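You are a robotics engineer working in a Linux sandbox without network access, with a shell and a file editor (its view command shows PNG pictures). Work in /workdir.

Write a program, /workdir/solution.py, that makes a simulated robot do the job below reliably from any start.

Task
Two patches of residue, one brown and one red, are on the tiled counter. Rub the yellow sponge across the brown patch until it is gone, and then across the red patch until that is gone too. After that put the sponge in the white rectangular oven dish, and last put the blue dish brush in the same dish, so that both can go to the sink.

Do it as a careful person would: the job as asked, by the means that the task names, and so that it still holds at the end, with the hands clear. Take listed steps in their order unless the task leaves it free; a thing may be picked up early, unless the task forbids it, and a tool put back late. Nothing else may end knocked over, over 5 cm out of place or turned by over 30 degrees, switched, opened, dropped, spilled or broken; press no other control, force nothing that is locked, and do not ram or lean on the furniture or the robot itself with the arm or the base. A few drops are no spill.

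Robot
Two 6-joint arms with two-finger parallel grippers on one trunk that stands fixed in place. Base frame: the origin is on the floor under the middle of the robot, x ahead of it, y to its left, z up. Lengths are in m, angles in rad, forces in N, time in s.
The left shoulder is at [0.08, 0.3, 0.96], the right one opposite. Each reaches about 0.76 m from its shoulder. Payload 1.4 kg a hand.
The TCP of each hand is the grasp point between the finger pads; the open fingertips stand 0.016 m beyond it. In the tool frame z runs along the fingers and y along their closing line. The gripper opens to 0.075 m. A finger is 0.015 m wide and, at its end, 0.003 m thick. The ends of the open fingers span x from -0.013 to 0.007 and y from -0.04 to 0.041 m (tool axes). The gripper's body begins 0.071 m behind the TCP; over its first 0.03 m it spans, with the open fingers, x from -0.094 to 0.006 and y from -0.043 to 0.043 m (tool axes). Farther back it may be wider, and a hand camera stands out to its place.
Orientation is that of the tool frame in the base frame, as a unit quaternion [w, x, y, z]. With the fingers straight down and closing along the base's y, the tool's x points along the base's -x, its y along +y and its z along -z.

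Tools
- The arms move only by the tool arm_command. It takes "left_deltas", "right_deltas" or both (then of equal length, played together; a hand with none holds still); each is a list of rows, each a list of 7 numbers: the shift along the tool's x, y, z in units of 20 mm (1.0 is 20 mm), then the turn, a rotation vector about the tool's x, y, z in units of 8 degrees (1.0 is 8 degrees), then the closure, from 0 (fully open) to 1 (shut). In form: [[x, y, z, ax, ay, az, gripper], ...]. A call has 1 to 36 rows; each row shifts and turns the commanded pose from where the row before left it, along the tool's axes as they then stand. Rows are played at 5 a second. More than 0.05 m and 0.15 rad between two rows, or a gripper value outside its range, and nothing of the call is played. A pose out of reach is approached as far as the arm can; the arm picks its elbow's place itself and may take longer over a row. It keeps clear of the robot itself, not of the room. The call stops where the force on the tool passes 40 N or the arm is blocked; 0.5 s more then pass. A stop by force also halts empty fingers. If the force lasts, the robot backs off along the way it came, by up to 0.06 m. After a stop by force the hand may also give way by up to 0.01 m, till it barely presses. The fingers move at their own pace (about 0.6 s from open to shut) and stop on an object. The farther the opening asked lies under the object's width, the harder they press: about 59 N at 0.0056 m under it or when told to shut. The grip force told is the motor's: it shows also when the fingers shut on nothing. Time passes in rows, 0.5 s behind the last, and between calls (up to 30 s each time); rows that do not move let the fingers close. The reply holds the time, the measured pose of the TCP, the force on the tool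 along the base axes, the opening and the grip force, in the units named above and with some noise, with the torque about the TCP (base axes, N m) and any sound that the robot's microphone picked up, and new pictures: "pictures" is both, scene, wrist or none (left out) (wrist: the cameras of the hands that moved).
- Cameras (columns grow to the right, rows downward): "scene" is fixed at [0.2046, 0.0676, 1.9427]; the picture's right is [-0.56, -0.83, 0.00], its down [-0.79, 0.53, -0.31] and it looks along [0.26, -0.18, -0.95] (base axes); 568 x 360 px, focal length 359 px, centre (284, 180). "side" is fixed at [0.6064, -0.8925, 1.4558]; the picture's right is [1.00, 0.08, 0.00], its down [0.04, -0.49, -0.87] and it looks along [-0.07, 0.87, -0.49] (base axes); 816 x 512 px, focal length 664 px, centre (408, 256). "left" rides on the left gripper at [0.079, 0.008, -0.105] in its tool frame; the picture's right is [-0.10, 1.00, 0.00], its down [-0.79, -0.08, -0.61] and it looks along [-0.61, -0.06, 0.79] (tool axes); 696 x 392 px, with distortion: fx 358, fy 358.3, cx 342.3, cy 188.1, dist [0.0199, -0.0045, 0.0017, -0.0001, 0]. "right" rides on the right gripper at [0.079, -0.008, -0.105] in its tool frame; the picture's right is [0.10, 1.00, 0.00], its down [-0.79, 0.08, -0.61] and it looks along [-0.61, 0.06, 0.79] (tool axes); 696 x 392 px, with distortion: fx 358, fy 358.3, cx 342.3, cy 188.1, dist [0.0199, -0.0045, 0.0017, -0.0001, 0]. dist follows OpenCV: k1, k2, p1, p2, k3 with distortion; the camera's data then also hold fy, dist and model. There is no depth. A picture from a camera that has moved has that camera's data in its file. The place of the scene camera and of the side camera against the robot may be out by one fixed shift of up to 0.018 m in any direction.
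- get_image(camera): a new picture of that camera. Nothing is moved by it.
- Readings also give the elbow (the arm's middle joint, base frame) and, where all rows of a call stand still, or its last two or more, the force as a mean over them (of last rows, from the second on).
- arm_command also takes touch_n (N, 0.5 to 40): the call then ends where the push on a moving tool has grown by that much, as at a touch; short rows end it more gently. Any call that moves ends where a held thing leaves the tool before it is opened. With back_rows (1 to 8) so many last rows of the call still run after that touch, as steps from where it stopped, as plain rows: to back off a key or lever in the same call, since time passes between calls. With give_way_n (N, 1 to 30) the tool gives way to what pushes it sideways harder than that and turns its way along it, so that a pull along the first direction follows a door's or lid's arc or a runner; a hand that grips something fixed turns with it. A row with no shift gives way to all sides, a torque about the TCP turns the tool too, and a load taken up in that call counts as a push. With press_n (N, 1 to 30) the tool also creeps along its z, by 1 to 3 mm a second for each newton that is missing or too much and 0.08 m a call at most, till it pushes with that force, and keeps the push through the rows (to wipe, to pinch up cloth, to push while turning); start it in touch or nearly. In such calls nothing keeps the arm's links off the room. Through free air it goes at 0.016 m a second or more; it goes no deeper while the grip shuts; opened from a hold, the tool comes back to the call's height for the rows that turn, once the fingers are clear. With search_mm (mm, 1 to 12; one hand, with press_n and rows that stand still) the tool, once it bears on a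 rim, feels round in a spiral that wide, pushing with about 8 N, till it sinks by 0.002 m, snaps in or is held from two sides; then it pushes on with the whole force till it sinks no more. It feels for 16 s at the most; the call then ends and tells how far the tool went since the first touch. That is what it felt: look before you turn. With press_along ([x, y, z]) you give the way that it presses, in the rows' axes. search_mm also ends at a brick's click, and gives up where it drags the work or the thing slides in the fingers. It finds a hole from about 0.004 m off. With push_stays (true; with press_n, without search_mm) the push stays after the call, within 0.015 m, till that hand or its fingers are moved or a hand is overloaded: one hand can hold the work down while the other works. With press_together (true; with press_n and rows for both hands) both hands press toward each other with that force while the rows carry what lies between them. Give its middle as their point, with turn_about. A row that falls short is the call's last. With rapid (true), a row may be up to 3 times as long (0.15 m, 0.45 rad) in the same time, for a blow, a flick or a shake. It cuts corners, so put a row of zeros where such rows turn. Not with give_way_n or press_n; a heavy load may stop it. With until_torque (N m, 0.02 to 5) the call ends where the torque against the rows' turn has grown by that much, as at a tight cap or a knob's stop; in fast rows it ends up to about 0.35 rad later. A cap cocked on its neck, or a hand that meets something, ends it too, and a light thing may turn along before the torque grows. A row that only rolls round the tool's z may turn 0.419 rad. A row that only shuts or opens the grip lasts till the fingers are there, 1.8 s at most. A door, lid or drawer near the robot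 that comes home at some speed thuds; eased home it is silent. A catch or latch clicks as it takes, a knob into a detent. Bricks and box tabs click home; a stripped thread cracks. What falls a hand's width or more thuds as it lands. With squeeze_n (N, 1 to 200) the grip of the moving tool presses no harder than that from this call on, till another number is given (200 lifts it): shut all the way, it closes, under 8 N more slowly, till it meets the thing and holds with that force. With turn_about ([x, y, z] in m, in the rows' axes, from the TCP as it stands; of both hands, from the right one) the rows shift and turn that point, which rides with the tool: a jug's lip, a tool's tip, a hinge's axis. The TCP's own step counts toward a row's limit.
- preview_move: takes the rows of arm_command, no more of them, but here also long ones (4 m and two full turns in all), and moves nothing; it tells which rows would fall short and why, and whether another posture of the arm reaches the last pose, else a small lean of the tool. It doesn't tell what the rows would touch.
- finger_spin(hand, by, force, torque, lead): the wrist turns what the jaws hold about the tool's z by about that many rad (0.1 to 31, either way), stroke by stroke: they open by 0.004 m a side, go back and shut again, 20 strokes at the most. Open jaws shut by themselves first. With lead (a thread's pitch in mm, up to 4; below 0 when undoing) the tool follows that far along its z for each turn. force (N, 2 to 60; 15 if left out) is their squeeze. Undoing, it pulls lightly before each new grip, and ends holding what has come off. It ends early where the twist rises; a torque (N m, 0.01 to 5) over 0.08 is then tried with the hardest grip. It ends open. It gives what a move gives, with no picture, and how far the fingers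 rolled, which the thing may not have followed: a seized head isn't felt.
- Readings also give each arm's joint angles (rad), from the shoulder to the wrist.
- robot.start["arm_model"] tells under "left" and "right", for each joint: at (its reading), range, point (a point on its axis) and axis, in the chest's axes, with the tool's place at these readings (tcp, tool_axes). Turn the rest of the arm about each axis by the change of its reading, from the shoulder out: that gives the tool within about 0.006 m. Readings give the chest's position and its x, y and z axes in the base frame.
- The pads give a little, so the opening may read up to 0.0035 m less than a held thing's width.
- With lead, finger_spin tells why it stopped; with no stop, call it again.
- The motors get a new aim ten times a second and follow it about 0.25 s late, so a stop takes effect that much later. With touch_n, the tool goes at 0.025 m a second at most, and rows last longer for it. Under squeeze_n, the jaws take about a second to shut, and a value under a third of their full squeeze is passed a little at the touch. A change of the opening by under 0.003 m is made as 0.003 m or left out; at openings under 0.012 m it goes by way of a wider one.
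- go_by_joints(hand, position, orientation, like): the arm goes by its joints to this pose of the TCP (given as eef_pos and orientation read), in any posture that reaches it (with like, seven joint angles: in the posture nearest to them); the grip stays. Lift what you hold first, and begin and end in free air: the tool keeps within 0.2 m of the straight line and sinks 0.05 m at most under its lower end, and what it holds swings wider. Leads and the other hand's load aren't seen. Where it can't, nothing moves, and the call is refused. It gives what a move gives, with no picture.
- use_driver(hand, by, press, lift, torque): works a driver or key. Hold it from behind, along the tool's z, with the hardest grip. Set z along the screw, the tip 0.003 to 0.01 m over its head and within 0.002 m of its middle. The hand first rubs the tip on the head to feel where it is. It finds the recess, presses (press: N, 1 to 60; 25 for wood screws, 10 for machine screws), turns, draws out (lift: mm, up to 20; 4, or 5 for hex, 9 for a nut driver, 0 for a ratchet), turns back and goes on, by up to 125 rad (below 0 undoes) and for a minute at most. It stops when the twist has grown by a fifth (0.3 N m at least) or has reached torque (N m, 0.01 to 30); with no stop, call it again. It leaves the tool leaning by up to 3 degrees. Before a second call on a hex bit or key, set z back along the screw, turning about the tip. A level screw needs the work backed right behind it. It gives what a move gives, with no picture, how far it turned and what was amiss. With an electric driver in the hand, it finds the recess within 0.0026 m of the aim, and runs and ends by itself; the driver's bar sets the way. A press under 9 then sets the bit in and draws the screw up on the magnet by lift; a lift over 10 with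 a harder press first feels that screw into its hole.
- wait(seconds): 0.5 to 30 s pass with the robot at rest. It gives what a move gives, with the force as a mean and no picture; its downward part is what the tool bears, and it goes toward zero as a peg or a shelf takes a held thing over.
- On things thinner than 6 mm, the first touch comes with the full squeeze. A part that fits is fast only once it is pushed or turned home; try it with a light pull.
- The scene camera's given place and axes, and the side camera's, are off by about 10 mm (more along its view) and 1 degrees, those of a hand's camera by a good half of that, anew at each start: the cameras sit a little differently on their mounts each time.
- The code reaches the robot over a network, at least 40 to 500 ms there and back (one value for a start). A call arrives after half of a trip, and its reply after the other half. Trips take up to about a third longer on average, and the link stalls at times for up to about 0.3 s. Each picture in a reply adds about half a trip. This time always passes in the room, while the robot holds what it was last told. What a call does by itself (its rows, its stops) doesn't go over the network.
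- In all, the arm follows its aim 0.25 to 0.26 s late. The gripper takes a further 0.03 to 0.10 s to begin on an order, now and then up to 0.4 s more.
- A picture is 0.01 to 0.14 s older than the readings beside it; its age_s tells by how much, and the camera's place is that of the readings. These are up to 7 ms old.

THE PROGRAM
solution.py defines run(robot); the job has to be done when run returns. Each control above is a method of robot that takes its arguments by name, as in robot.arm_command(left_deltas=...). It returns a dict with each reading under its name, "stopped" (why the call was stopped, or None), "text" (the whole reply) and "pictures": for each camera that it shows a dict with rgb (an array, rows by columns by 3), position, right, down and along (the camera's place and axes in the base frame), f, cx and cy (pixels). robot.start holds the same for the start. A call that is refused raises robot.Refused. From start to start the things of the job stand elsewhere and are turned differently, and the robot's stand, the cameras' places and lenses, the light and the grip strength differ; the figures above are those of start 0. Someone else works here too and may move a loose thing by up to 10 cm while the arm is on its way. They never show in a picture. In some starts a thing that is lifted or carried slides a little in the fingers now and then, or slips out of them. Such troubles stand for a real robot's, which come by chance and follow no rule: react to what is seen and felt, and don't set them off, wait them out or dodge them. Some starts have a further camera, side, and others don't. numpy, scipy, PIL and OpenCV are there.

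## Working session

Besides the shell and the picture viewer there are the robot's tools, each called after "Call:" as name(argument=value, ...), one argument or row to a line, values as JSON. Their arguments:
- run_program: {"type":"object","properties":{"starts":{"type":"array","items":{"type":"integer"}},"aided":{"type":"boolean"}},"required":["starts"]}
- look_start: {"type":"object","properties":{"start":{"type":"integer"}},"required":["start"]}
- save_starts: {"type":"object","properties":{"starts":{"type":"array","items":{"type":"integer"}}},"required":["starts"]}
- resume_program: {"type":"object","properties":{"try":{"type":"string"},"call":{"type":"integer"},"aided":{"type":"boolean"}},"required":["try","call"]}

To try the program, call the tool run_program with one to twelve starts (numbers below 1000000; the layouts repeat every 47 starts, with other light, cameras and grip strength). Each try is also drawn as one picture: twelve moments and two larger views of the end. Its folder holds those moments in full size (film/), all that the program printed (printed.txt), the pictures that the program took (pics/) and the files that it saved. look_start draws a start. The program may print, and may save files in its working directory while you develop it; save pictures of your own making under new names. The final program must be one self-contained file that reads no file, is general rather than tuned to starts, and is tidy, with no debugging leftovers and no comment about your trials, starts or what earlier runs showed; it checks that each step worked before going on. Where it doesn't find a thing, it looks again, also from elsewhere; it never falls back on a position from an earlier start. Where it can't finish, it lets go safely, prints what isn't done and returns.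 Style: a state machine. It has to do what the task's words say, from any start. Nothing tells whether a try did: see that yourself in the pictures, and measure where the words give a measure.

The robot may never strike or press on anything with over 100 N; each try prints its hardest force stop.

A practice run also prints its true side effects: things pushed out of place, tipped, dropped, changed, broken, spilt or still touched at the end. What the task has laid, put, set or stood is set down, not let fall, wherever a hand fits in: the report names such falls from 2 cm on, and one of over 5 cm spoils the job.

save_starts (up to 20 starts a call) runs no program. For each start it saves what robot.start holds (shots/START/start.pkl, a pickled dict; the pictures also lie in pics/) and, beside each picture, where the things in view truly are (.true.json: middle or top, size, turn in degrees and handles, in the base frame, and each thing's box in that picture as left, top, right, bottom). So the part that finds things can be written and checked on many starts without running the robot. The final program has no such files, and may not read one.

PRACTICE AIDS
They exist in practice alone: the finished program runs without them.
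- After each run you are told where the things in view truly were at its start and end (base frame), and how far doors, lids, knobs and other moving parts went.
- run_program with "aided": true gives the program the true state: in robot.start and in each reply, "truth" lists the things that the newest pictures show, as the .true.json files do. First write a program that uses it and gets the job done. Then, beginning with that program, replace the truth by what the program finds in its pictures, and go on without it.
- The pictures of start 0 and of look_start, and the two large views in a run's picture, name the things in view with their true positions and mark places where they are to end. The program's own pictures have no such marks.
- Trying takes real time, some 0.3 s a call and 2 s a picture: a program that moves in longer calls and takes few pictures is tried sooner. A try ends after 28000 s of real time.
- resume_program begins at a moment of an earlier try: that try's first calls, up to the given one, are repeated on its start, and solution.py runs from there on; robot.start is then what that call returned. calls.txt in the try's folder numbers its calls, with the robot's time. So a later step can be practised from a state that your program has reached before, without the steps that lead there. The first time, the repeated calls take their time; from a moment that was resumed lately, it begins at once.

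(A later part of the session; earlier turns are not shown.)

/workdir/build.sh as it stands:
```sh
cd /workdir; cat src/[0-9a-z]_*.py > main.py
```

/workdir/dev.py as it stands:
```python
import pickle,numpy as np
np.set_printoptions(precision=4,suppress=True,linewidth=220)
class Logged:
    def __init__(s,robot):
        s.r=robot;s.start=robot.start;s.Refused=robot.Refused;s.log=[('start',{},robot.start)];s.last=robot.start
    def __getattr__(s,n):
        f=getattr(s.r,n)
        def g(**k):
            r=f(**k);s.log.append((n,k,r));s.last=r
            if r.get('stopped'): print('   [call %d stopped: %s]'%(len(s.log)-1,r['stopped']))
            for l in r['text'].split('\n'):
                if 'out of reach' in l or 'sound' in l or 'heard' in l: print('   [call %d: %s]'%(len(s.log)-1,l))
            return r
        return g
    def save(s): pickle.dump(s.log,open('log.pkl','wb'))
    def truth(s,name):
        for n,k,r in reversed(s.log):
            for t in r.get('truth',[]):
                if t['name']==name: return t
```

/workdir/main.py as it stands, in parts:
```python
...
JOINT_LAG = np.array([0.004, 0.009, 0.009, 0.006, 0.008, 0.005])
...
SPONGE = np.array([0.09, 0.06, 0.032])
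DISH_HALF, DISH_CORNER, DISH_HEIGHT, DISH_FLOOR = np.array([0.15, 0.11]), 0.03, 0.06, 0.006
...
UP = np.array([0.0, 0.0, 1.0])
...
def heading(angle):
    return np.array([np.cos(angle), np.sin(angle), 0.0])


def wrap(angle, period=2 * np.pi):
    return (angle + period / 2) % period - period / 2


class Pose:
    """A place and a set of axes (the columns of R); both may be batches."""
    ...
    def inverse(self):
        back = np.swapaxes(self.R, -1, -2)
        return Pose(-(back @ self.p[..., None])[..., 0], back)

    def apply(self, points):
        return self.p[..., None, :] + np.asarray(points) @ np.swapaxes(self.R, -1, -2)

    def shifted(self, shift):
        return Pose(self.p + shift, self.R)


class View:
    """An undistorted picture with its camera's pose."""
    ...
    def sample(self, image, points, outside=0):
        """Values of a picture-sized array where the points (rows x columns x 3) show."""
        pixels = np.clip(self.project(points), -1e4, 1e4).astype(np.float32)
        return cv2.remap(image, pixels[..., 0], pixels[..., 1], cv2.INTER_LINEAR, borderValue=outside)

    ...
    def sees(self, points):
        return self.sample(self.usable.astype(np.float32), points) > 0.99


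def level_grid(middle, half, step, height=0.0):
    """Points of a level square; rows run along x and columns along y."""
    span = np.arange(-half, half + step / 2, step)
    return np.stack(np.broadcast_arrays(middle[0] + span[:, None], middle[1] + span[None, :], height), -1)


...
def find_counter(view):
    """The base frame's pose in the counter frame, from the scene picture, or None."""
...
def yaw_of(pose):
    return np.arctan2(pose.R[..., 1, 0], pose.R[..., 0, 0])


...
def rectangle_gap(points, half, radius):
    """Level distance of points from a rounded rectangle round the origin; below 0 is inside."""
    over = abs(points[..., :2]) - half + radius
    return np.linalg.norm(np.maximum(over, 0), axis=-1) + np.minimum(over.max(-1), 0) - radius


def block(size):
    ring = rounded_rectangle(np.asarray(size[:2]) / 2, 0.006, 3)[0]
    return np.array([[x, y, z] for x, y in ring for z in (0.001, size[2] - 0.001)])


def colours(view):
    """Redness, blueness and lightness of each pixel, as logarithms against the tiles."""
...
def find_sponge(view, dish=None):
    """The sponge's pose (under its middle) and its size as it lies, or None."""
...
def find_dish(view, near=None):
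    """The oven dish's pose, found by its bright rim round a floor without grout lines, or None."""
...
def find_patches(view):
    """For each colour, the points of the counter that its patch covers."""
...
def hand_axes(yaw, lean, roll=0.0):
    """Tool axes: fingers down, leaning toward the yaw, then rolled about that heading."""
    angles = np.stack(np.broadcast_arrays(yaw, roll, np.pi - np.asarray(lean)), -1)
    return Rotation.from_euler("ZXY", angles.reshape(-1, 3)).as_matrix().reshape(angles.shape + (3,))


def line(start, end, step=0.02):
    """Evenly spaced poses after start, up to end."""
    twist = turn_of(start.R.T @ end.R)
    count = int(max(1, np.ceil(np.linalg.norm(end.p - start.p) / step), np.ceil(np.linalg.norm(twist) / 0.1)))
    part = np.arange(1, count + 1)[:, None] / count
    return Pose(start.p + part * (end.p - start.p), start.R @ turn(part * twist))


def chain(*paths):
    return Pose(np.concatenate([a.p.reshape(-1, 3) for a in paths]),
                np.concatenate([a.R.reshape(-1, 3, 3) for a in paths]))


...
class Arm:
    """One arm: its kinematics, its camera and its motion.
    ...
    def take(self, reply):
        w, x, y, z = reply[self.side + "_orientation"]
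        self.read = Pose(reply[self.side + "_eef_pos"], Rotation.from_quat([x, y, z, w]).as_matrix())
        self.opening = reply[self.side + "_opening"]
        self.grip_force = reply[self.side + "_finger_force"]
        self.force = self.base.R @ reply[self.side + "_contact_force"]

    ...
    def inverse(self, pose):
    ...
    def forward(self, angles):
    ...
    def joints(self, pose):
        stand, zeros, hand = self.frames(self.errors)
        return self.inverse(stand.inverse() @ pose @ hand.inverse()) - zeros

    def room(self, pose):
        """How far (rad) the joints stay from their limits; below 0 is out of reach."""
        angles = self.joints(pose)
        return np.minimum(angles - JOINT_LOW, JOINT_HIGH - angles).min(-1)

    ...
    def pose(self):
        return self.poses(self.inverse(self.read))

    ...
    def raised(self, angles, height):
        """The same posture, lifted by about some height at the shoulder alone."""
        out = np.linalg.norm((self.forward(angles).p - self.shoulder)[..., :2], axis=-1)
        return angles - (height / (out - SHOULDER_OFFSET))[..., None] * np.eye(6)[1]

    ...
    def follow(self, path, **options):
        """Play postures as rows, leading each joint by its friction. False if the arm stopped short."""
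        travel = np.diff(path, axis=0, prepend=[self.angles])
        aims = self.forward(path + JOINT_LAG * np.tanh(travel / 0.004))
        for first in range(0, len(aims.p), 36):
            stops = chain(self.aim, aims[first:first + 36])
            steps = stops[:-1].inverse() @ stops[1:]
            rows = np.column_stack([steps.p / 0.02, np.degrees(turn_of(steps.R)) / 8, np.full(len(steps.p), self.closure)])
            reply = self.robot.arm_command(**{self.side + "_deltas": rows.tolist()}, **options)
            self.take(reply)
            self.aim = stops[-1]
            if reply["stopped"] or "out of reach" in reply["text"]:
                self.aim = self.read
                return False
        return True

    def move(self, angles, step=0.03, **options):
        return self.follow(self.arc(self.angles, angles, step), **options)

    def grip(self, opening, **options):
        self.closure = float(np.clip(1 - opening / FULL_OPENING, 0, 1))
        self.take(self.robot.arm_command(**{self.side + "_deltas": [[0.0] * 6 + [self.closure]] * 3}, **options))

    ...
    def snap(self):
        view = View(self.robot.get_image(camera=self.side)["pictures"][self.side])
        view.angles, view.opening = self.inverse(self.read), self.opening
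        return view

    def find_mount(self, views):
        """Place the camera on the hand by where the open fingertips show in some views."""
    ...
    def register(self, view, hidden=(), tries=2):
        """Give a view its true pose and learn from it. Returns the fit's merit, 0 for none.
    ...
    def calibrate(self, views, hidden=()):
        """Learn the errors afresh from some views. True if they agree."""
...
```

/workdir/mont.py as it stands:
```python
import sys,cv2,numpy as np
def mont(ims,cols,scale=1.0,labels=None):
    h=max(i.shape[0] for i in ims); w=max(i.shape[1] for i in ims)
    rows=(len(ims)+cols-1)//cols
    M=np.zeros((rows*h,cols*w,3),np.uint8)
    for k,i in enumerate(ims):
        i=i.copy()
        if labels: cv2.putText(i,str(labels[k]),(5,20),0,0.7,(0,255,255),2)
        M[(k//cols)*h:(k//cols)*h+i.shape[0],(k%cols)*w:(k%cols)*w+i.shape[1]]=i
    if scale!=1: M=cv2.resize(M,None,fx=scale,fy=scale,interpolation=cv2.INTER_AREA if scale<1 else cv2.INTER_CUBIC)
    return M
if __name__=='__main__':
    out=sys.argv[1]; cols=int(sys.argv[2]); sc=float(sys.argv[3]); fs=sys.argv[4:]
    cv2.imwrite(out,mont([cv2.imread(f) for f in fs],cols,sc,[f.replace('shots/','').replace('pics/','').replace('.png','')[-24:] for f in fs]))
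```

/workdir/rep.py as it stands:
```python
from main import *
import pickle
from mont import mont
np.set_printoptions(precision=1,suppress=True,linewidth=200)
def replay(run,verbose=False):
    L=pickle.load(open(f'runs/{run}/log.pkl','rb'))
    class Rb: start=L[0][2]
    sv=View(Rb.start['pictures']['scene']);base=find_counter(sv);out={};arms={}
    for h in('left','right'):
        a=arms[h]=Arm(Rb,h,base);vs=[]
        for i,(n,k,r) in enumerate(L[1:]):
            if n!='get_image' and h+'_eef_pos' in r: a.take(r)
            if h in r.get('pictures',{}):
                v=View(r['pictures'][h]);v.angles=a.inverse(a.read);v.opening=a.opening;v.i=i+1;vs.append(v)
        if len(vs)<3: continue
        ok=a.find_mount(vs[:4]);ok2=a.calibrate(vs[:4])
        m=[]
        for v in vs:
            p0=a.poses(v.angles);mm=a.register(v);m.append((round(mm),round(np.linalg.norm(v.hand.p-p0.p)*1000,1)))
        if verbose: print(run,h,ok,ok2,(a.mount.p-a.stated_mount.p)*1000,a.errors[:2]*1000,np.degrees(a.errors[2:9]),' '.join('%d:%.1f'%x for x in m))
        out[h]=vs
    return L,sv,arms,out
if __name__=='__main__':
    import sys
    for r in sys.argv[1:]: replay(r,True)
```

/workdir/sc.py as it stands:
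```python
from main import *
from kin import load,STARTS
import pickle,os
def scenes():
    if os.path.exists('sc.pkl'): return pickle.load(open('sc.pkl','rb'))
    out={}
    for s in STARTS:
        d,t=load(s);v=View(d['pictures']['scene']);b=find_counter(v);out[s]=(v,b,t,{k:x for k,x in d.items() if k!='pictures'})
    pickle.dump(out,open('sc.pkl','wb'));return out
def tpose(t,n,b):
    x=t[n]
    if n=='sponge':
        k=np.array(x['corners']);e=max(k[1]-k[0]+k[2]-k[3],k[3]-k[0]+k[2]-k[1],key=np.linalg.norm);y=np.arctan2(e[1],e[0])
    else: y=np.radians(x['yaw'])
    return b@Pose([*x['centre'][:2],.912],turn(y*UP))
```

View /workdir/v/a.png

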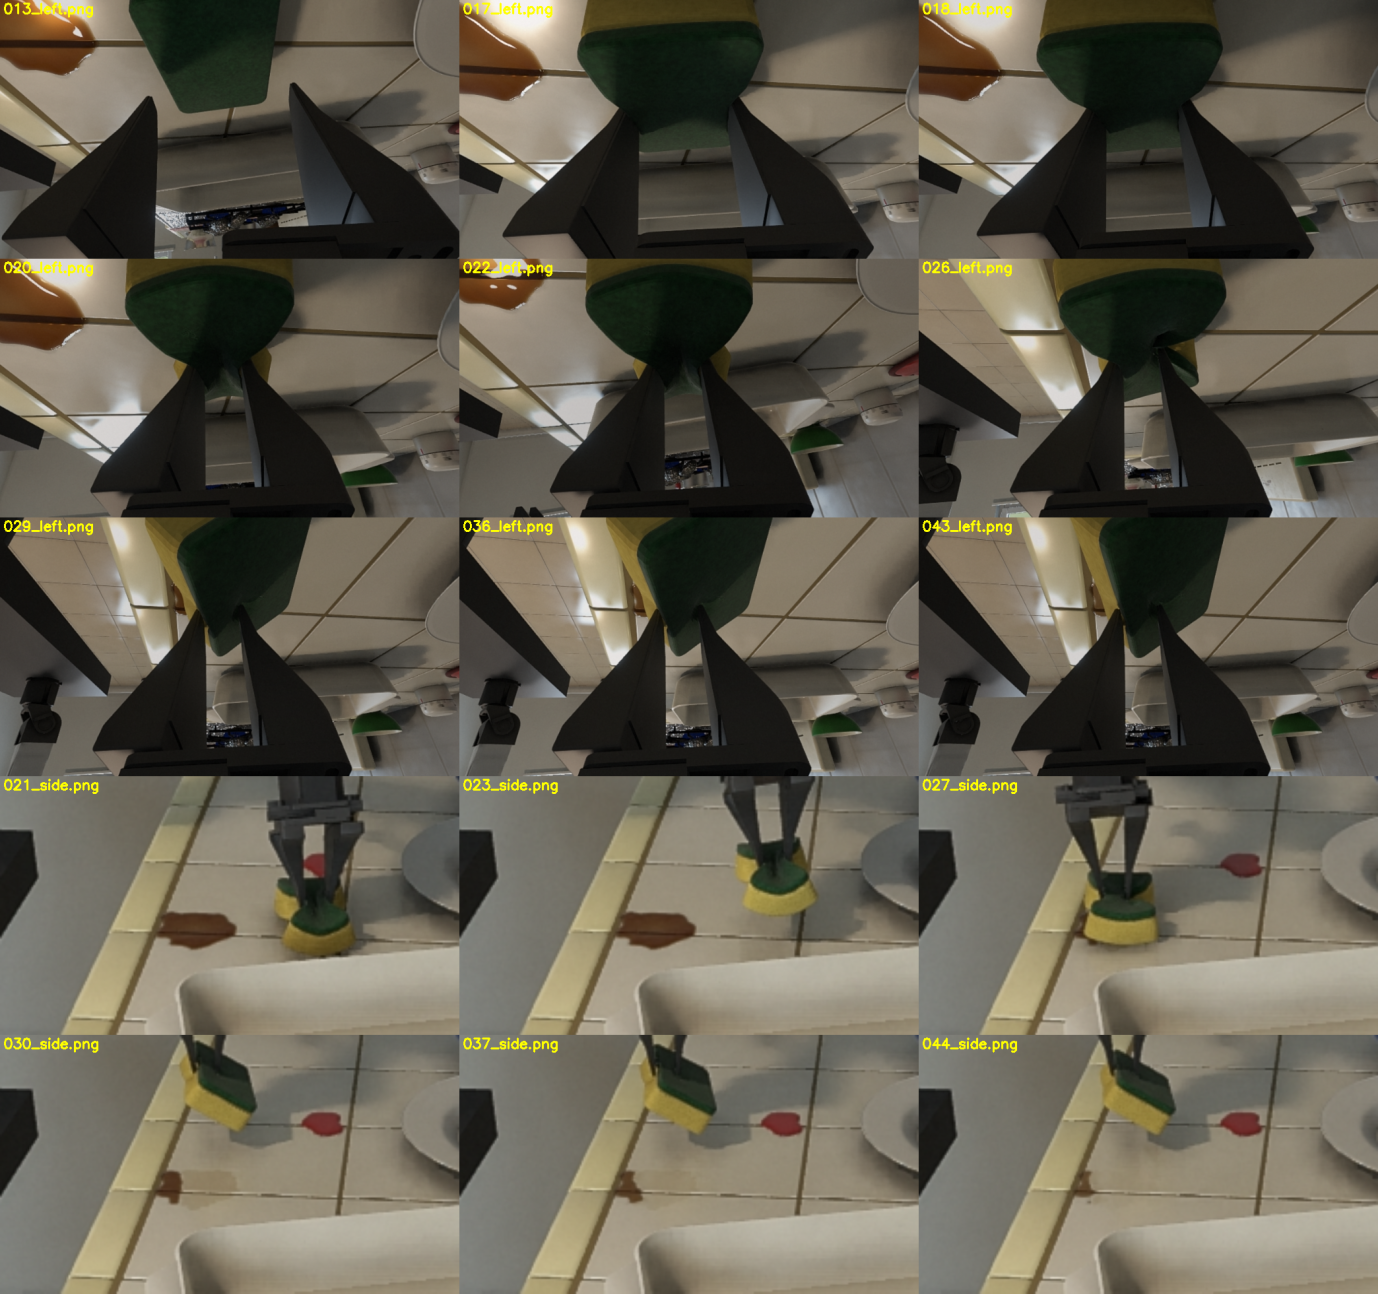

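```bash
cd /workdir && python3 - <<'E'
s=open('src/c_arm.py').read()
s=s.replace('''        aims = self.forward(path + JOINT_LAG * np.tanh(travel / 0.004))
''','''        aims = self.forward(path + JOINT_LAG * np.tanh(travel / 0.004))
        aims = chain(line(self.aim, aims[0], 0.04), aims[1:])
''')
s=s.replace('np.ceil(np.linalg.norm(twist) / 0.1)','np.ceil(np.linalg.norm(twist) / 0.13)')
open('src/c_arm.py','w').write(s)
E
sh build.sh
cat > solution.py <<'E'
import sys; sys.path.insert(0,'/workdir')
from main import *
from dev import *
d=np.radians
def run(robot):
    robot=Logged(robot)
    try: go(robot)
    finally: robot.save()
def show(a,robot,tag,want=None):
    P=a.pose;t=robot.truth('sponge')
    print(tag,'p',(P.p*1000).round(),'' if want is None else ((P.p-want.p)*1000).round(),'F',a.force.round(),'op',a.opening,a.grip_force,'sp',((np.array(t['centre'])-a.read.p)*1000).round(),'%.3f'%(t['top_z']-.912))
def go(robot):
    sv=View(robot.start['pictures']['scene']);base=find_counter(sv)
    a=Arm(robot,'left',base)
    def mv(q,*x,**k):
        for i in range(3):
            if a.move(q,*x,**k): return
    vs=[]
    for p,y,l in (((0.0,.3,.12),0,12),((0.04,.2,.12),-50,18),((0.04,.36,.13),50,20),((0.08,.25,.12),-10,30)):
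        P=Pose(np.array(p)+[0,base.p[1],0],hand_axes(d(y),d(l)))
        a.move(a.joints(P));vs.append(a.snap())
    print(a.find_mount(vs),a.calibrate(vs))
    S=find_sponge(sv)[0][0]
    pat=find_patches(sv)
    for z,o,name in ((.023,.045,'brown'),(.023,.035,'red'),(.023,.025,'brown')):
        c=S.p;yaw=yaw_of(S)
        best=max(((min(.15,a.room(Pose([c[0],c[1],z],hand_axes(y,l))))-.1*l,y,l) for y in (yaw,yaw+np.pi) for l in d(np.arange(24,40,2.))))
        R=hand_axes(best[1],best[2]);G=Pose([c[0],c[1],z],R);print('--',z,o,np.degrees(best[1:]))
        a.move(a.raised(a.joints(G),.09));a.move(a.raised(a.joints(G),.05));v=a.snap();a.register(v)
        (S2,_),q=find_sponge(v)
        R=hand_axes(best[1]+wrap(yaw_of(S2)-yaw,np.pi),best[2]);G=Pose(S2.p+z*UP,R)
        for h in (.035,0): q=a.raised(a.joints(G),h);a.move(q,.01)
        show(a,robot,'at',G)
        a.grip(o,pictures='both');show(a,robot,'grip')
        mv(a.raised(a.angles,.04),pictures='both');robot.get_image(camera='side');show(a,robot,'up')
        b=min(pat[name],key=lambda p:np.linalg.norm(p.mean(0)-base.p)).mean(0)
        H=Pose([b[0],b[1],.06],R);mv(a.joints(H),pictures='both');show(a,robot,'over',H)
        along=heading(best[1])
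        for n in range(2):
            g=Pose([b[0],b[1],z-.004-.004*n],R)
            a.move(a.joints(g),.008,pictures='wrist');show(a,robot,'down',g)
            path=chain(line(g,g.shifted(.03*along),.012),line(g.shifted(.03*along),g.shifted(-.04*along),.012))
            a.follow(a.joints(path),pictures='both');robot.get_image(camera='side');show(a,robot,'wiped',path[-1])
            mv(a.raised(a.angles,.04))
            mv(a.joints(Pose([b[0]-.03,b[1]+.1,.09],R)),pictures='both');robot.get_image(camera='side');show(a,robot,'away')
            mv(a.joints(H))
        mv(a.raised(a.joints(G),.04));mv(a.joints(G),.01);a.grip(.075);mv(a.raised(a.angles,.06),pictures='both')
    r=robot.last;t0=r['time_s']
    r=robot.go_by_joints(hand='left',position=r['left_eef_pos'],orientation=r['left_orientation'],like=r['left_joint angles']);print(r['time_s']-t0,np.array(r['left_eef_pos'])-a.read.p)
    a.aim=a.read;a.take(r)
    for k in (.05,-.05): P=H.shifted([0,k,.04]);a.move(a.joints(P));show(a,robot,'after',P)
E
```

```text
(no output)
```

Call:
run_program(
  starts=[0],
  aided=true,
)

```text
start 0: the program ran to its end; ended at 125 s after 96 calls; force stops 0; side effects: none; picture: runs/011_start0/film.png
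truly, at the start (base frame, m): sponge middle [0.531, 0.105, 0.928]; oven dish middle [0.607, -0.146, 0.942], turned -165.0 degrees; dish brush middle [0.604, -0.37, 0.932], turned -10.0 degrees; left front burner knob middle [0.364, -0.645, 0.832], turned to 128.0 degrees (shut 0.0, open 170.0); left rear burner knob middle [0.364, -0.755, 0.832], turned to 128.0 degrees (shut 0.0, open 170.0); glass pot lid middle [0.48, 0.65, 0.949], turned -90.0 degrees; top drawer middle [0.578, -0.335, 0.78], slid to 0.0 (shut 0.0, open 0.475); raw poblano pepper middle [0.739, 0.242, 0.941], turned 11.0 degrees
truly, at the end (base frame, m): sponge middle [0.53, 0.101, 0.928]; oven dish middle [0.607, -0.146, 0.942], turned -165.0 degrees; dish brush middle [0.604, -0.37, 0.932], turned -10.0 degrees; left front burner knob middle [0.364, -0.645, 0.832], turned to 128.0 degrees (shut 0.0, open 170.0); raw poblano pepper middle [0.755, 0.189, 0.942], turned -170.0 degrees; dinner plate middle [0.745, 0.215, 0.924], turned -90.0 degrees; left rear burner knob middle [0.364, -0.755, 0.832], turned to 128.0 degrees (shut 0.0, open 170.0); raw poblano pepper middle [0.739, 0.242, 0.941], turned 11.0 degrees; top drawer middle [0.578, -0.335, 0.78], slid to 0.0 (shut 0.0, open 0.475)
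truly, parts that move: left front burner knob turns from 0 (shut) to 170 (open) degrees: 128 at the start, 128 to 128 on the way, 128 at the end; left rear burner knob turns from 0 (shut) to 170 (open) degrees: 128 at the start, 128 to 128 on the way, 128 at the end; top drawer slides from 0 (shut) to 475 (open) mm: 0 at the start, 0 to 0 on the way, 0 at the end; kitchen scale tare button slides from 0 (shut) to 2 (open) mm: -0 at the start, -0 to -0 on the way, -0 at the end; right pan cupboard door turns from 0 (shut) to 108 (open) degrees: 0 at the start, 0 to 0 on the way, 0 at the end
 3: joint 4 at its end (1 is at the shoulder); short by 0.012 m and 0.035 rad)]
   [call 50: left hand out of reach, approached as far as the arm can: row 1 (row 1: joint 4 at its end (1 is at the shoulder); short by 0.011 m and 0.07 rad)]
   [call 51: left hand out of reach, approached as far as the arm can: row 1 (row 1: joint 4 at its end (1 is at the shoulder); short by 0.009 m and 0.052 rad)]
away p [119. 405.  93.]  F [-7. -3. -3.] op 0.0349 7.2 sp [  1.  -2. -19.] 0.097
down p [149. 312.  27.] [ 1.  2. 12.] F [ 5. -0.  8.] op 0.0352 8.9 sp [  0.   0. -15.] 0.033
wiped p [149. 333.  26.] [  8. -16.  11.] F [ 6. -3.  5.] op 0.0352 8.2 sp [  2.  -8. -14.] 0.034
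   [call 58: left hand out of reach, approached as far as the arm can: row 4 (row 4: joint 4 at its end (1 is at the shoulder); short by 0.02 m and 0.035 rad)]
   [call 59: left hand out of reach, approached as far as the arm can: row 1 (row 1: joint 4 at its end (1 is at the shoulder); short by 0.02 m and 0.035 rad)]
   [call 60: left hand out of reach, approached as far as the arm can: row 1 (row 1: joint 4 at its end (1 is at the shoulder); short by 0.019 m and 0.017 rad)]
away p [126. 401.  72.]  F [5. 1. 1.] op 0.0349 7.4 sp [  1.  -4. -19.] 0.075
-- 0.023 0.025 [280.881  24.   ]
at p [145. 166.  31.] [-0.  5.  8.] F [ 1. -0.  3.] op 0.075 0.1 sp [  2.  -1. -19.] 0.032
   [call 72 stopped: stopped in row 1 (left hand): the held thing left the tool; the commanded pose is now the measured one]
grip p [146. 166.  36.]  F [-0.  1.  1.] op 0.0234 13.7 sp [  2.  -2. -21.] 0.037
up p [143. 169.  85.]  F [-6.  2. -4.] op 0.0232 12.6 sp [  4.  -3. -23.] 0.089
over p [ 37. 170.  68.] [-1.  8.  8.] F [ 7. -1.  3.] op 0.0232 12.8 sp [  5.   0. -22.] 0.070
down p [ 39. 168.  36.] [ 2.  6. 17.] F [-1.  1.  3.] op 0.0232 13.7 sp [  4.   1. -20.] 0.039
wiped p [ 35. 199.  35.] [ 5. -3. 16.] F [ 4. -3.  3.] op 0.0232 13.3 sp [  3.  -5. -19.] 0.040
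away p [  4. 268.  98.]  F [-6. -0. -4.] op 0.0232 13.1 sp [  2.  -3. -21.] 0.101
down p [ 38. 168.  33.] [ 0.  5. 18.] F [1. 0. 6.] op 0.0234 14.0 sp [  3.  -1. -19.] 0.037
wiped p [ 37. 197.  35.] [ 8. -5. 20.] F [ 4. -3.  4.] op 0.0234 14.3 sp [  3.  -5. -20.] 0.040
away p [  7. 270.  99.]  F [-5. -1. -3.] op 0.0232 12.9 sp [  2.  -3. -21.] 0.102
1.0 [-0.0001 -0.0006 -0.0013]
after p [ 36. 214. 100.] [-2.  1. -0.] F [ 6. -2.  3.] op 0.075 0.1 sp [113. -50. -87.] 0.032
after p [ 39. 112. 102.] [ 1. -1.  2.] F [-1.  1.  0.] op 0.075 0.0 sp [111.  52. -90.] 0.032
```

```bash
cd /workdir; head -20 runs/011_start0/printed.txt | cut -c1-170; cd runs/011_start0/pics; python3 - <<'E'
import sys;sys.path.insert(0,'/workdir')
from mont import *
import glob
sd=sorted(glob.glob('*side.png'))[1:]
ims= [cv2.resize(cv2.imread(f)[150:290,260:488],(456,280)) for f in sd]
cv2.imwrite('/workdir/v/a.png',mont(ims,5,.66,sd))
E
```

```text
True True
-- 0.023 0.045 [280.881  24.   ]
at p [148. 164.  25.] [0. 2. 2.] F [ 6. -0.  3.] op 0.075 0.1 sp [  2.   4. -13.] 0.032
   [call 14 stopped: stopped in row 2 (left hand): the held thing left the tool; the commanded pose is now the measured one]
grip p [148. 163.  25.]  F [1. 0. 2.] op 0.0445 7.0 sp [  1.   3. -13.] 0.032
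up p [146. 165.  67.]  F [ 6. -2.  2.] op 0.0444 6.1 sp [  2.   3. -16.] 0.076
over p [ 35. 166.  61.] [-2.  3.  1.] F [ 7. -1.  2.] op 0.0444 5.6 sp [  2.   4. -15.] 0.067
down p [ 37. 165.  26.] [-1.  2.  7.] F [ 2. -0.  4.] op 0.0445 6.4 sp [  3.   4. -12.] 0.033
wiped p [ 33. 197.  25.] [ 3. -5.  6.] F [ 5. -4.  2.] op 0.0445 6.5 sp [  2.   1. -12.] 0.033
away p [  7. 264.  87.]  F [-1. -0. -2.] op 0.0444 6.3 sp [  1.   1. -13.] 0.095
down p [ 39. 164.  24.] [2. 2. 9.] F [ 2. -1.  6.] op 0.0445 7.2 sp [  2.   5. -11.] 0.032
wiped p [ 36. 194.  24.] [ 6. -8.  9.] F [ 4. -4.  4.] op 0.0445 6.1 sp [  2.   0. -12.] 0.033
away p [  7. 263.  90.]  F [ 1. -2. -0.] op 0.0444 5.9 sp [  1.   1. -14.] 0.097
-- 0.023 0.035 [280.881  24.   ]
at p [149. 159.  30.] [1. 1. 7.] F [ 4. -1.  3.] op 0.075 0.0 sp [ -1.   3. -18.] 0.032
   [call 41 stopped: stopped in row 3 (left hand): the held thing left the tool; the commanded pose is now the measured one]
grip p [149. 159.  32.]  F [-2.  2.  2.] op 0.0349 7.8 sp [  1.   3. -19.] 0.035
up p [148. 161.  77.]  F [12. -3.  4.] op 0.0349 7.0 sp [  3.   1. -23.] 0.080
over p [151. 312.  73.] [ 3.  3. 13.] F [3. 0. 2.] op 0.0349 7.5 sp [  1.  -1. -20.] 0.076
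down p [150. 311.  32.] [ 2.  2. 13.] F [-1.  1.  2.] op 0.0349 8.1 sp [  1.  -1. -18.] 0.035
```

View /workdir/v/a.png

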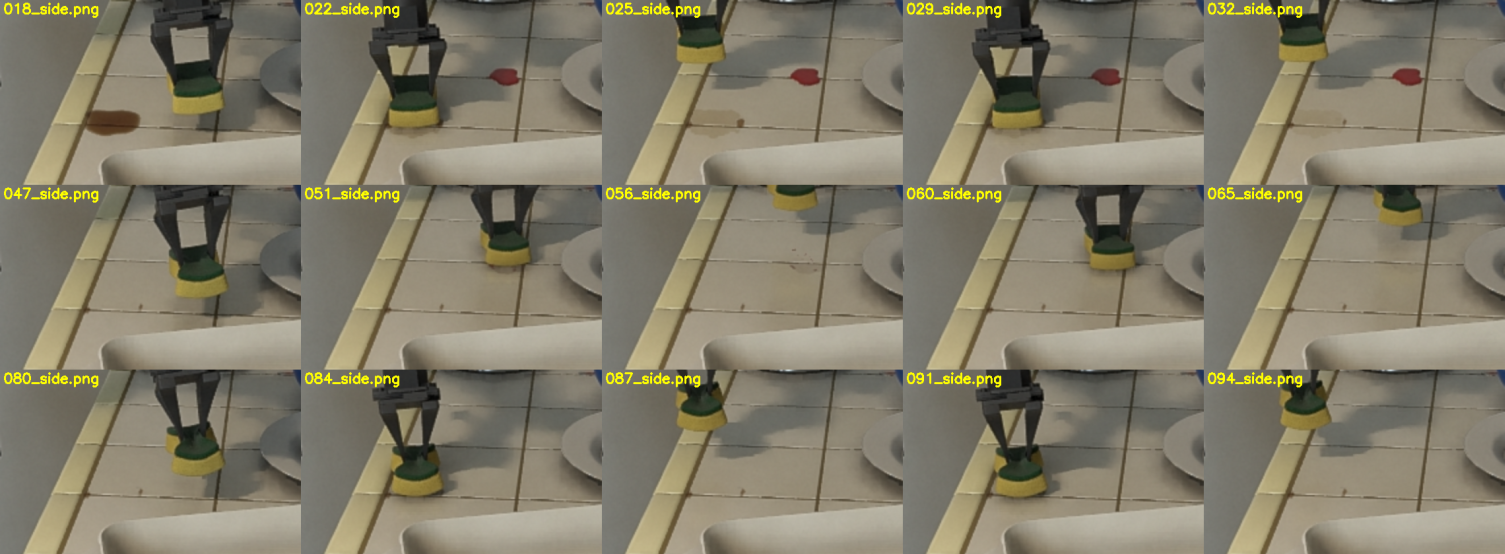

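```bash
cd /workdir && cat > t18.py <<'E'
from rep import *
L,sv,arms,out=replay('011_start0')
b=find_patches(sv);br=min(b['brown'],key=lambda p:p[:,0].mean()).mean(0);rd=min(b['red'],key=lambda p:p[:,0].mean()).mean(0)
ims=[]
def add(v,c):
    g=level_grid(c,.07,.0005)[::-1,::-1];red,blue,light=colours(v)
    im=v.sample(v.rgb,g)[...,::-1].copy();im[~v.sees(g)]//=3
    s=v.sample((red-blue).astype(np.float32),g);s2=v.sample(red.astype(np.float32),g)
    f=lambda x:cv2.applyColorMap(np.clip(x*255,0,255).astype(np.uint8),cv2.COLORMAP_JET)
    ims.append(np.vstack([cv2.convertScaleAbs(im,alpha=1.5),f(s/.8+.1),f(s2/.4+.1)]))
pics=[(i,r) for i,(n,k,r) in enumerate(L) if 'scene' in r.get('pictures',{})]
print([i for i,r in pics],[v.i for v in out['left']])
for i,c in ((23,br),(29,br),(42,br),(51,rd),(60,rd)):
    r=min(pics,key=lambda p:abs(p[0]-i))[1];v=View(r['pictures']['scene']);v.pose=sv.pose;add(v,c)
add(min(out['left'],key=lambda v:abs(v.i-38)),br);add(min(out['left'],key=lambda v:abs(v.i-42)),br)
cv2.imwrite('v/a.png',mont(ims,7,.75))
E
python3 t18.py
```

```text
[0, 14, 15, 17, 19, 22, 26, 29, 35, 41, 42, 44, 46, 49, 50, 51, 55, 58, 59, 60, 66, 72, 73, 75, 77, 80, 84, 87, 93] [2, 4, 6, 8, 11, 14, 15, 17, 18, 19, 22, 25, 26, 29, 35, 38, 41, 42, 44, 45, 46, 49, 50, 51, 54, 55, 58, 59, 60, 66, 69, 72, 73, 75, 76, 77, 80, 83, 84, 87, 93]
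```

View /workdir/v/a.png

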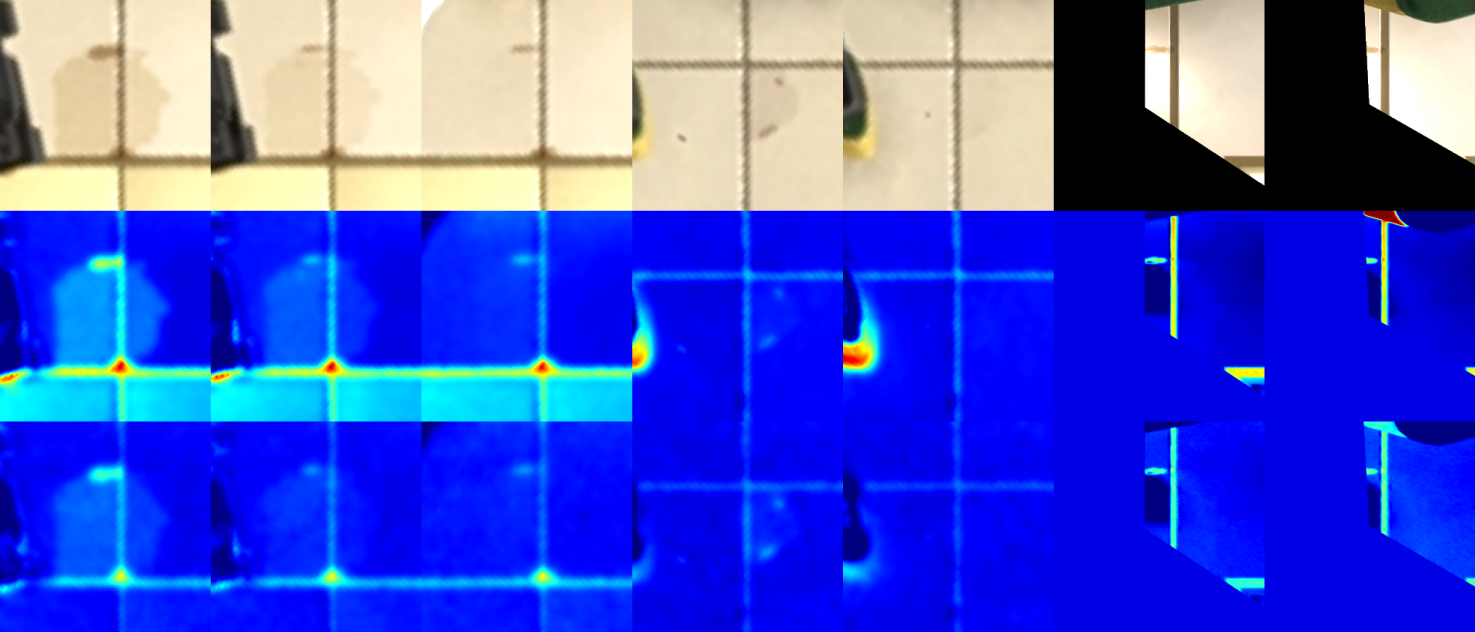

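```bash
cd /workdir && python3 - <<'E'
from sc import *
np.set_printoptions(precision=3,suppress=True,linewidth=200)
S=scenes()
lows=[];G=[]
for s,(v,b,t,d) in S.items():
    for h in('left','right'):
        p=np.array(d[h+'_eef_pos'])
        if p[2]<1.0: lows.append((round(b.apply([p])[0][0],3),s,h,p.round(3).tolist()))
    sp=find_sponge(v)[0][0];P=find_patches(v);br=min(P['brown'],key=lambda p:np.linalg.norm(p.mean(0)-b.p)).mean(0)
    plate=br+[.365-.037,.116,0];c=sp.apply(block(SPONGE));D=tpose(t,'oven dish',b);D=find_dish(v)[0] if abs(yaw_of(b))<.3 else D
    rd=min(P['red'],key=lambda p:np.linalg.norm(p.mean(0)-b.p))
    G.append((s,np.linalg.norm((c-plate)[:,:2],axis=1).min()-.13,rectangle_gap(D.inverse().apply(c),DISH_HALF,.03).min(),rectangle_gap(sp.inverse().apply(rd),SPONGE[:2]/2,.005).min(),rectangle_gap(D.inverse().apply([br]),DISH_HALF,.03)[0],D.p[0]))
print(sorted(lows)[-4:],len(lows));G=np.array(G)
for j in range(1,6): o=np.argsort(G[:,j])[:5];print(G[o,0],G[o,j])
print(np.array([d['pictures']['scene']['position'] if 0 else v.given.p for s,(v,b,t,d) in S.items()]).min(0),np.array([v.given.p for s,(v,b,t,d) in S.items()]).max(0))
E
cat > solution.py <<'E'
import sys; sys.path.insert(0,'/workdir')
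from main import *
from dev import *
d=np.radians
def run(robot):
    robot=Logged(robot)
    try: go(robot)
    finally: robot.save()
def show(a,robot,tag,want=None):
    P=a.pose;t=robot.truth('sponge');k=np.array(t['corners']);e=max(k[1]-k[0],k[3]-k[0],key=np.linalg.norm)
    print(tag,'p',(P.p*1000).round(),'' if want is None else ((P.p-want.p)*1000).round(),'F',a.force.round(),'op',a.opening,a.grip_force,'sp',((np.array(t['centre'])-a.read.p)*1000).round(),'%.3f %.0f'%(t['top_z']-.912,np.degrees(np.arctan2(e[1],e[0]))%180))
def go(robot):
    sv=View(robot.start['pictures']['scene']);base=find_counter(sv)
    a=Arm(robot,'left',base)
    def mv(q,*x,**k):
        for i in range(3):
            if a.move(q,*x,**k): return
    if a.pose.p[2]<.1: a.follow(a.joints(line(a.pose,Pose([a.pose.p[0]-.01,a.pose.p[1],.11],hand_axes(0,d(8))),.03)))
    vs=[]
    for r,y,l,s in ((.33,0,12,0),(.37,-50,20,-.25),(.37,50,22,.1),(.42,-10,30,-.1)):
        P=Pose(a.foot+r*heading(s)+.12*UP,hand_axes(d(y),d(l)))
        a.move(a.joints(P));vs.append(a.snap())
    print(a.find_mount(vs),a.calibrate(vs))
    S=find_sponge(sv)[0][0]
    c=S.p;az=np.arctan2(*(c-a.foot)[1::-1]);dl=wrap(yaw_of(S)-az,np.pi);print(c,np.degrees(dl))
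    def tip(p,yaw,lean,z): R=hand_axes(yaw,lean);return Pose(p*[1,1,0]+z*UP-R@[0.004,0,.016],R)
    y0=az+np.sign(dl)*d(15)
    lean=min(l for l in d(np.arange(10,50,2.)) if a.room(tip(c,y0,l,.02))>.25);print(np.degrees(lean))
    G=tip(c,y0,lean,.014)
    a.grip(.035)
    a.move(a.raised(a.joints(G),.1));a.move(a.raised(a.joints(G),.04));a.register(a.snap())
    mv(a.joints(G),.008,pictures='wrist');show(a,robot,'press',G);robot.get_image(camera='side')
    b=min(find_patches(sv)['brown'],key=lambda p:np.linalg.norm(p.mean(0)-base.p)).mean(0)
    T=c+(b-c)*.6
    for k in (.5,1):
        H=tip(c+(T-c)*k,y0-np.sign(dl)*d(55)*k,lean,.014)
        a.follow(a.joints(line(a.pose,H,.012)),pictures='wrist');show(a,robot,'drag',H);robot.get_image(camera='side')
    mv(a.raised(a.angles,.05),pictures='both');show(a,robot,'up');robot.get_image(camera='side')
E
```

```text
[(np.float64(-0.111), 5005, 'right', [0.307, -0.302, 0.885]), (np.float64(-0.11), 37, 'right', [0.306, -0.3, 0.885]), (np.float64(-0.108), 36, 'left', [0.306, 0.298, 0.884]), (np.float64(-0.107), 36, 'right', [0.305, -0.302, 0.884])] 76
[29. 41. 44. 17. 13.] [0.034 0.034 0.037 0.04  0.045]
[   4. 7007.   33.   27.   25.] [0.019 0.019 0.019 0.026 0.027]
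[29. 44.  8. 11. 41.] [0.039 0.045 0.047 0.048 0.05 ]
[12. 13.  2. 38.  5.] [0.085 0.092 0.093 0.094 0.098]
[  32.    9. 4004.   13.   26.] [0.086 0.098 0.099 0.101 0.117]
[ 0.095 -0.529  1.882] [0.683 0.32  2.281]
```

Call:
run_program(
  starts=[17,34],
  aided=true,
)

```text
start 17: the program ran to its end; ended at 28 s after 21 calls; force stops 0; side effects: none; picture: runs/012_start17/film.png
truly, at the start (base frame, m): sponge middle [0.665, 0.15, 0.928]; oven dish middle [0.703, -0.057, 0.942], turned 171.0 degrees; dish brush middle [0.551, -0.317, 0.932], turned 165.0 degrees; top drawer middle [0.678, -0.285, 0.78], slid to 0.0 (shut 0.0, open 0.475); right pan cupboard door middle [0.479, 0.185, 0.51], turned to 0.0 degrees (shut 0.0, open 108.0); left rear burner knob middle [0.464, -0.705, 0.832], turned to 128.0 degrees (shut 0.0, open 170.0); second drawer middle [0.678, -0.285, 0.636], slid to 0.0 (shut 0.0, open 0.475)
truly, at the end (base frame, m): sponge middle [0.595, 0.154, 0.928]; oven dish middle [0.703, -0.057, 0.942], turned 171.0 degrees; dish brush middle [0.551, -0.317, 0.932], turned 165.0 degrees; raw poblano pepper middle [0.855, 0.239, 0.942], turned -170.0 degrees; dinner plate middle [0.845, 0.265, 0.924], turned -90.0 degrees; raw poblano pepper middle [0.839, 0.292, 0.941], turned 11.0 degrees; top drawer middle [0.678, -0.285, 0.78], slid to 0.0 (shut 0.0, open 0.475); cereal bowl middle [0.83, 0.485, 0.946], turned -90.0 degrees; left rear burner knob middle [0.464, -0.705, 0.832], turned to 128.0 degrees (shut 0.0, open 170.0); kitchen scale tare button middle [1.004, 0.275, 0.931], slid to -0.0 (shut 0.0, open 0.002); second drawer middle [0.678, -0.285, 0.636], slid to 0.0 (shut 0.0, open 0.475)
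truly, parts that move: top drawer slides from 0 (shut) to 475 (open) mm: 0 at the start, 0 to 0 on the way, 0 at the end; right pan cupboard door turns from 0 (shut) to 108 (open) degrees: 0 at the start, 0 to 0 on the way, 0 at the end; left rear burner knob turns from 0 (shut) to 170 (open) degrees: 128 at the start, 128 to 128 on the way, 128 at the end; second drawer slides from 0 (shut) to 475 (open) mm: 0 at the start, 0 to 0 on the way, 0 at the end; kitchen scale tare button slides from 0 (shut) to 2 (open) mm: -0 at the start, -0 to -0 on the way, -0 at the end
True True
[0.1838 0.1605 0.    ] -75.72258759988149
44.0
press p [180. 163.  44.] [ 3. -1. 16.] F [-8.  1.  1.] op 0.035 0.1 sp [  6.  -3. -38.] 0.033 88
drag p [143. 161.  46.] [12. -0. 18.] F [11. -4.  3.] op 0.035 0.1 sp [ 11.   4. -39.] 0.034 117
drag p [103. 158.  44.] [15. -1. 16.] F [-5.  4. -0.] op 0.035 0.0 sp [  9.   8. -35.] 0.034 145
up p [101. 160.  90.]  F [-0.  1. -1.] op 0.035 0.1 sp [ 11.   6. -81.] 0.032 145

start 34: the program ran to its end; ended at 29 s after 21 calls; force stops 0; side effects: none; picture: runs/012_start34/film.png
truly, at the start (base frame, m): sponge middle [0.639, 0.106, 0.928]; oven dish middle [0.61, -0.114, 0.942], turned 1.0 degrees; dish brush middle [0.544, -0.316, 0.932], turned -26.0 degrees; left front burner knob middle [0.464, -0.595, 0.832], turned to 128.0 degrees (shut 0.0, open 170.0); top drawer middle [0.678, -0.285, 0.78], slid to 0.0 (shut 0.0, open 0.475); right pan cupboard door middle [0.479, 0.185, 0.51], turned to 0.0 degrees (shut 0.0, open 108.0); left rear burner knob middle [0.464, -0.705, 0.832], turned to 128.0 degrees (shut 0.0, open 170.0); second drawer middle [0.678, -0.285, 0.636], slid to 0.0 (shut 0.0, open 0.475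)
truly, at the end (base frame, m): sponge middle [0.583, 0.134, 0.928]; oven dish middle [0.61, -0.114, 0.942], turned 1.0 degrees; dish brush middle [0.544, -0.316, 0.932], turned -26.0 degrees; raw poblano pepper middle [0.855, 0.239, 0.942], turned -170.0 degrees; dinner plate middle [0.845, 0.265, 0.924], turned -90.0 degrees; raw poblano pepper middle [0.839, 0.292, 0.941], turned 11.0 degrees; left front burner knob middle [0.464, -0.595, 0.832], turned to 128.0 degrees (shut 0.0, open 170.0); top drawer middle [0.678, -0.285, 0.78], slid to 0.0 (shut 0.0, open 0.475); left rear burner knob middle [0.464, -0.705, 0.832], turned to 128.0 degrees (shut 0.0, open 170.0); cereal bowl middle [0.83, 0.485, 0.946], turned -90.0 degrees; second drawer middle [0.678, -0.285, 0.636], slid to 0.0 (shut 0.0, open 0.475)
truly, parts that move: left front burner knob turns from 0 (shut) to 170 (open) degrees: 128 at the start, 128 to 128 on the way, 128 at the end; top drawer slides from 0 (shut) to 475 (open) mm: 0 at the start, 0 to 0 on the way, 0 at the end; right pan cupboard door turns from 0 (shut) to 108 (open) degrees: 0 at the start, 0 to 0 on the way, 0 at the end; left rear burner knob turns from 0 (shut) to 170 (open) degrees: 128 at the start, 128 to 128 on the way, 128 at the end; second drawer slides from 0 (shut) to 475 (open) mm: 0 at the start, 0 to 0 on the way, 0 at the end; kitchen scale tare button slides from 0 (shut) to 2 (open) mm: -0 at the start, -0 to -0 on the way, -0 at the end
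True True
[0.1578 0.1171 0.    ] -75.89188927901861
46.0
press p [154. 121.  44.] [ 3. -1. 16.] F [-12.   3.  -1.] op 0.0349 0.0 sp [  3.  -3. -23.] 0.033 85
drag p [126. 129.  45.] [13. -3. 17.] F [10. -3.  2.] op 0.0349 0.0 sp [  9.   1. -24.] 0.034 113
drag p [ 92. 138.  44.] [15. -4. 16.] F [ 0.  1. -0.] op 0.0349 0.0 sp [ 11.   4. -25.] 0.034 140
up p [ 90. 139.  92.]  F [-2.  1. -4.] op 0.0349 0.1 sp [ 10.   4. -73.] 0.032 142
```

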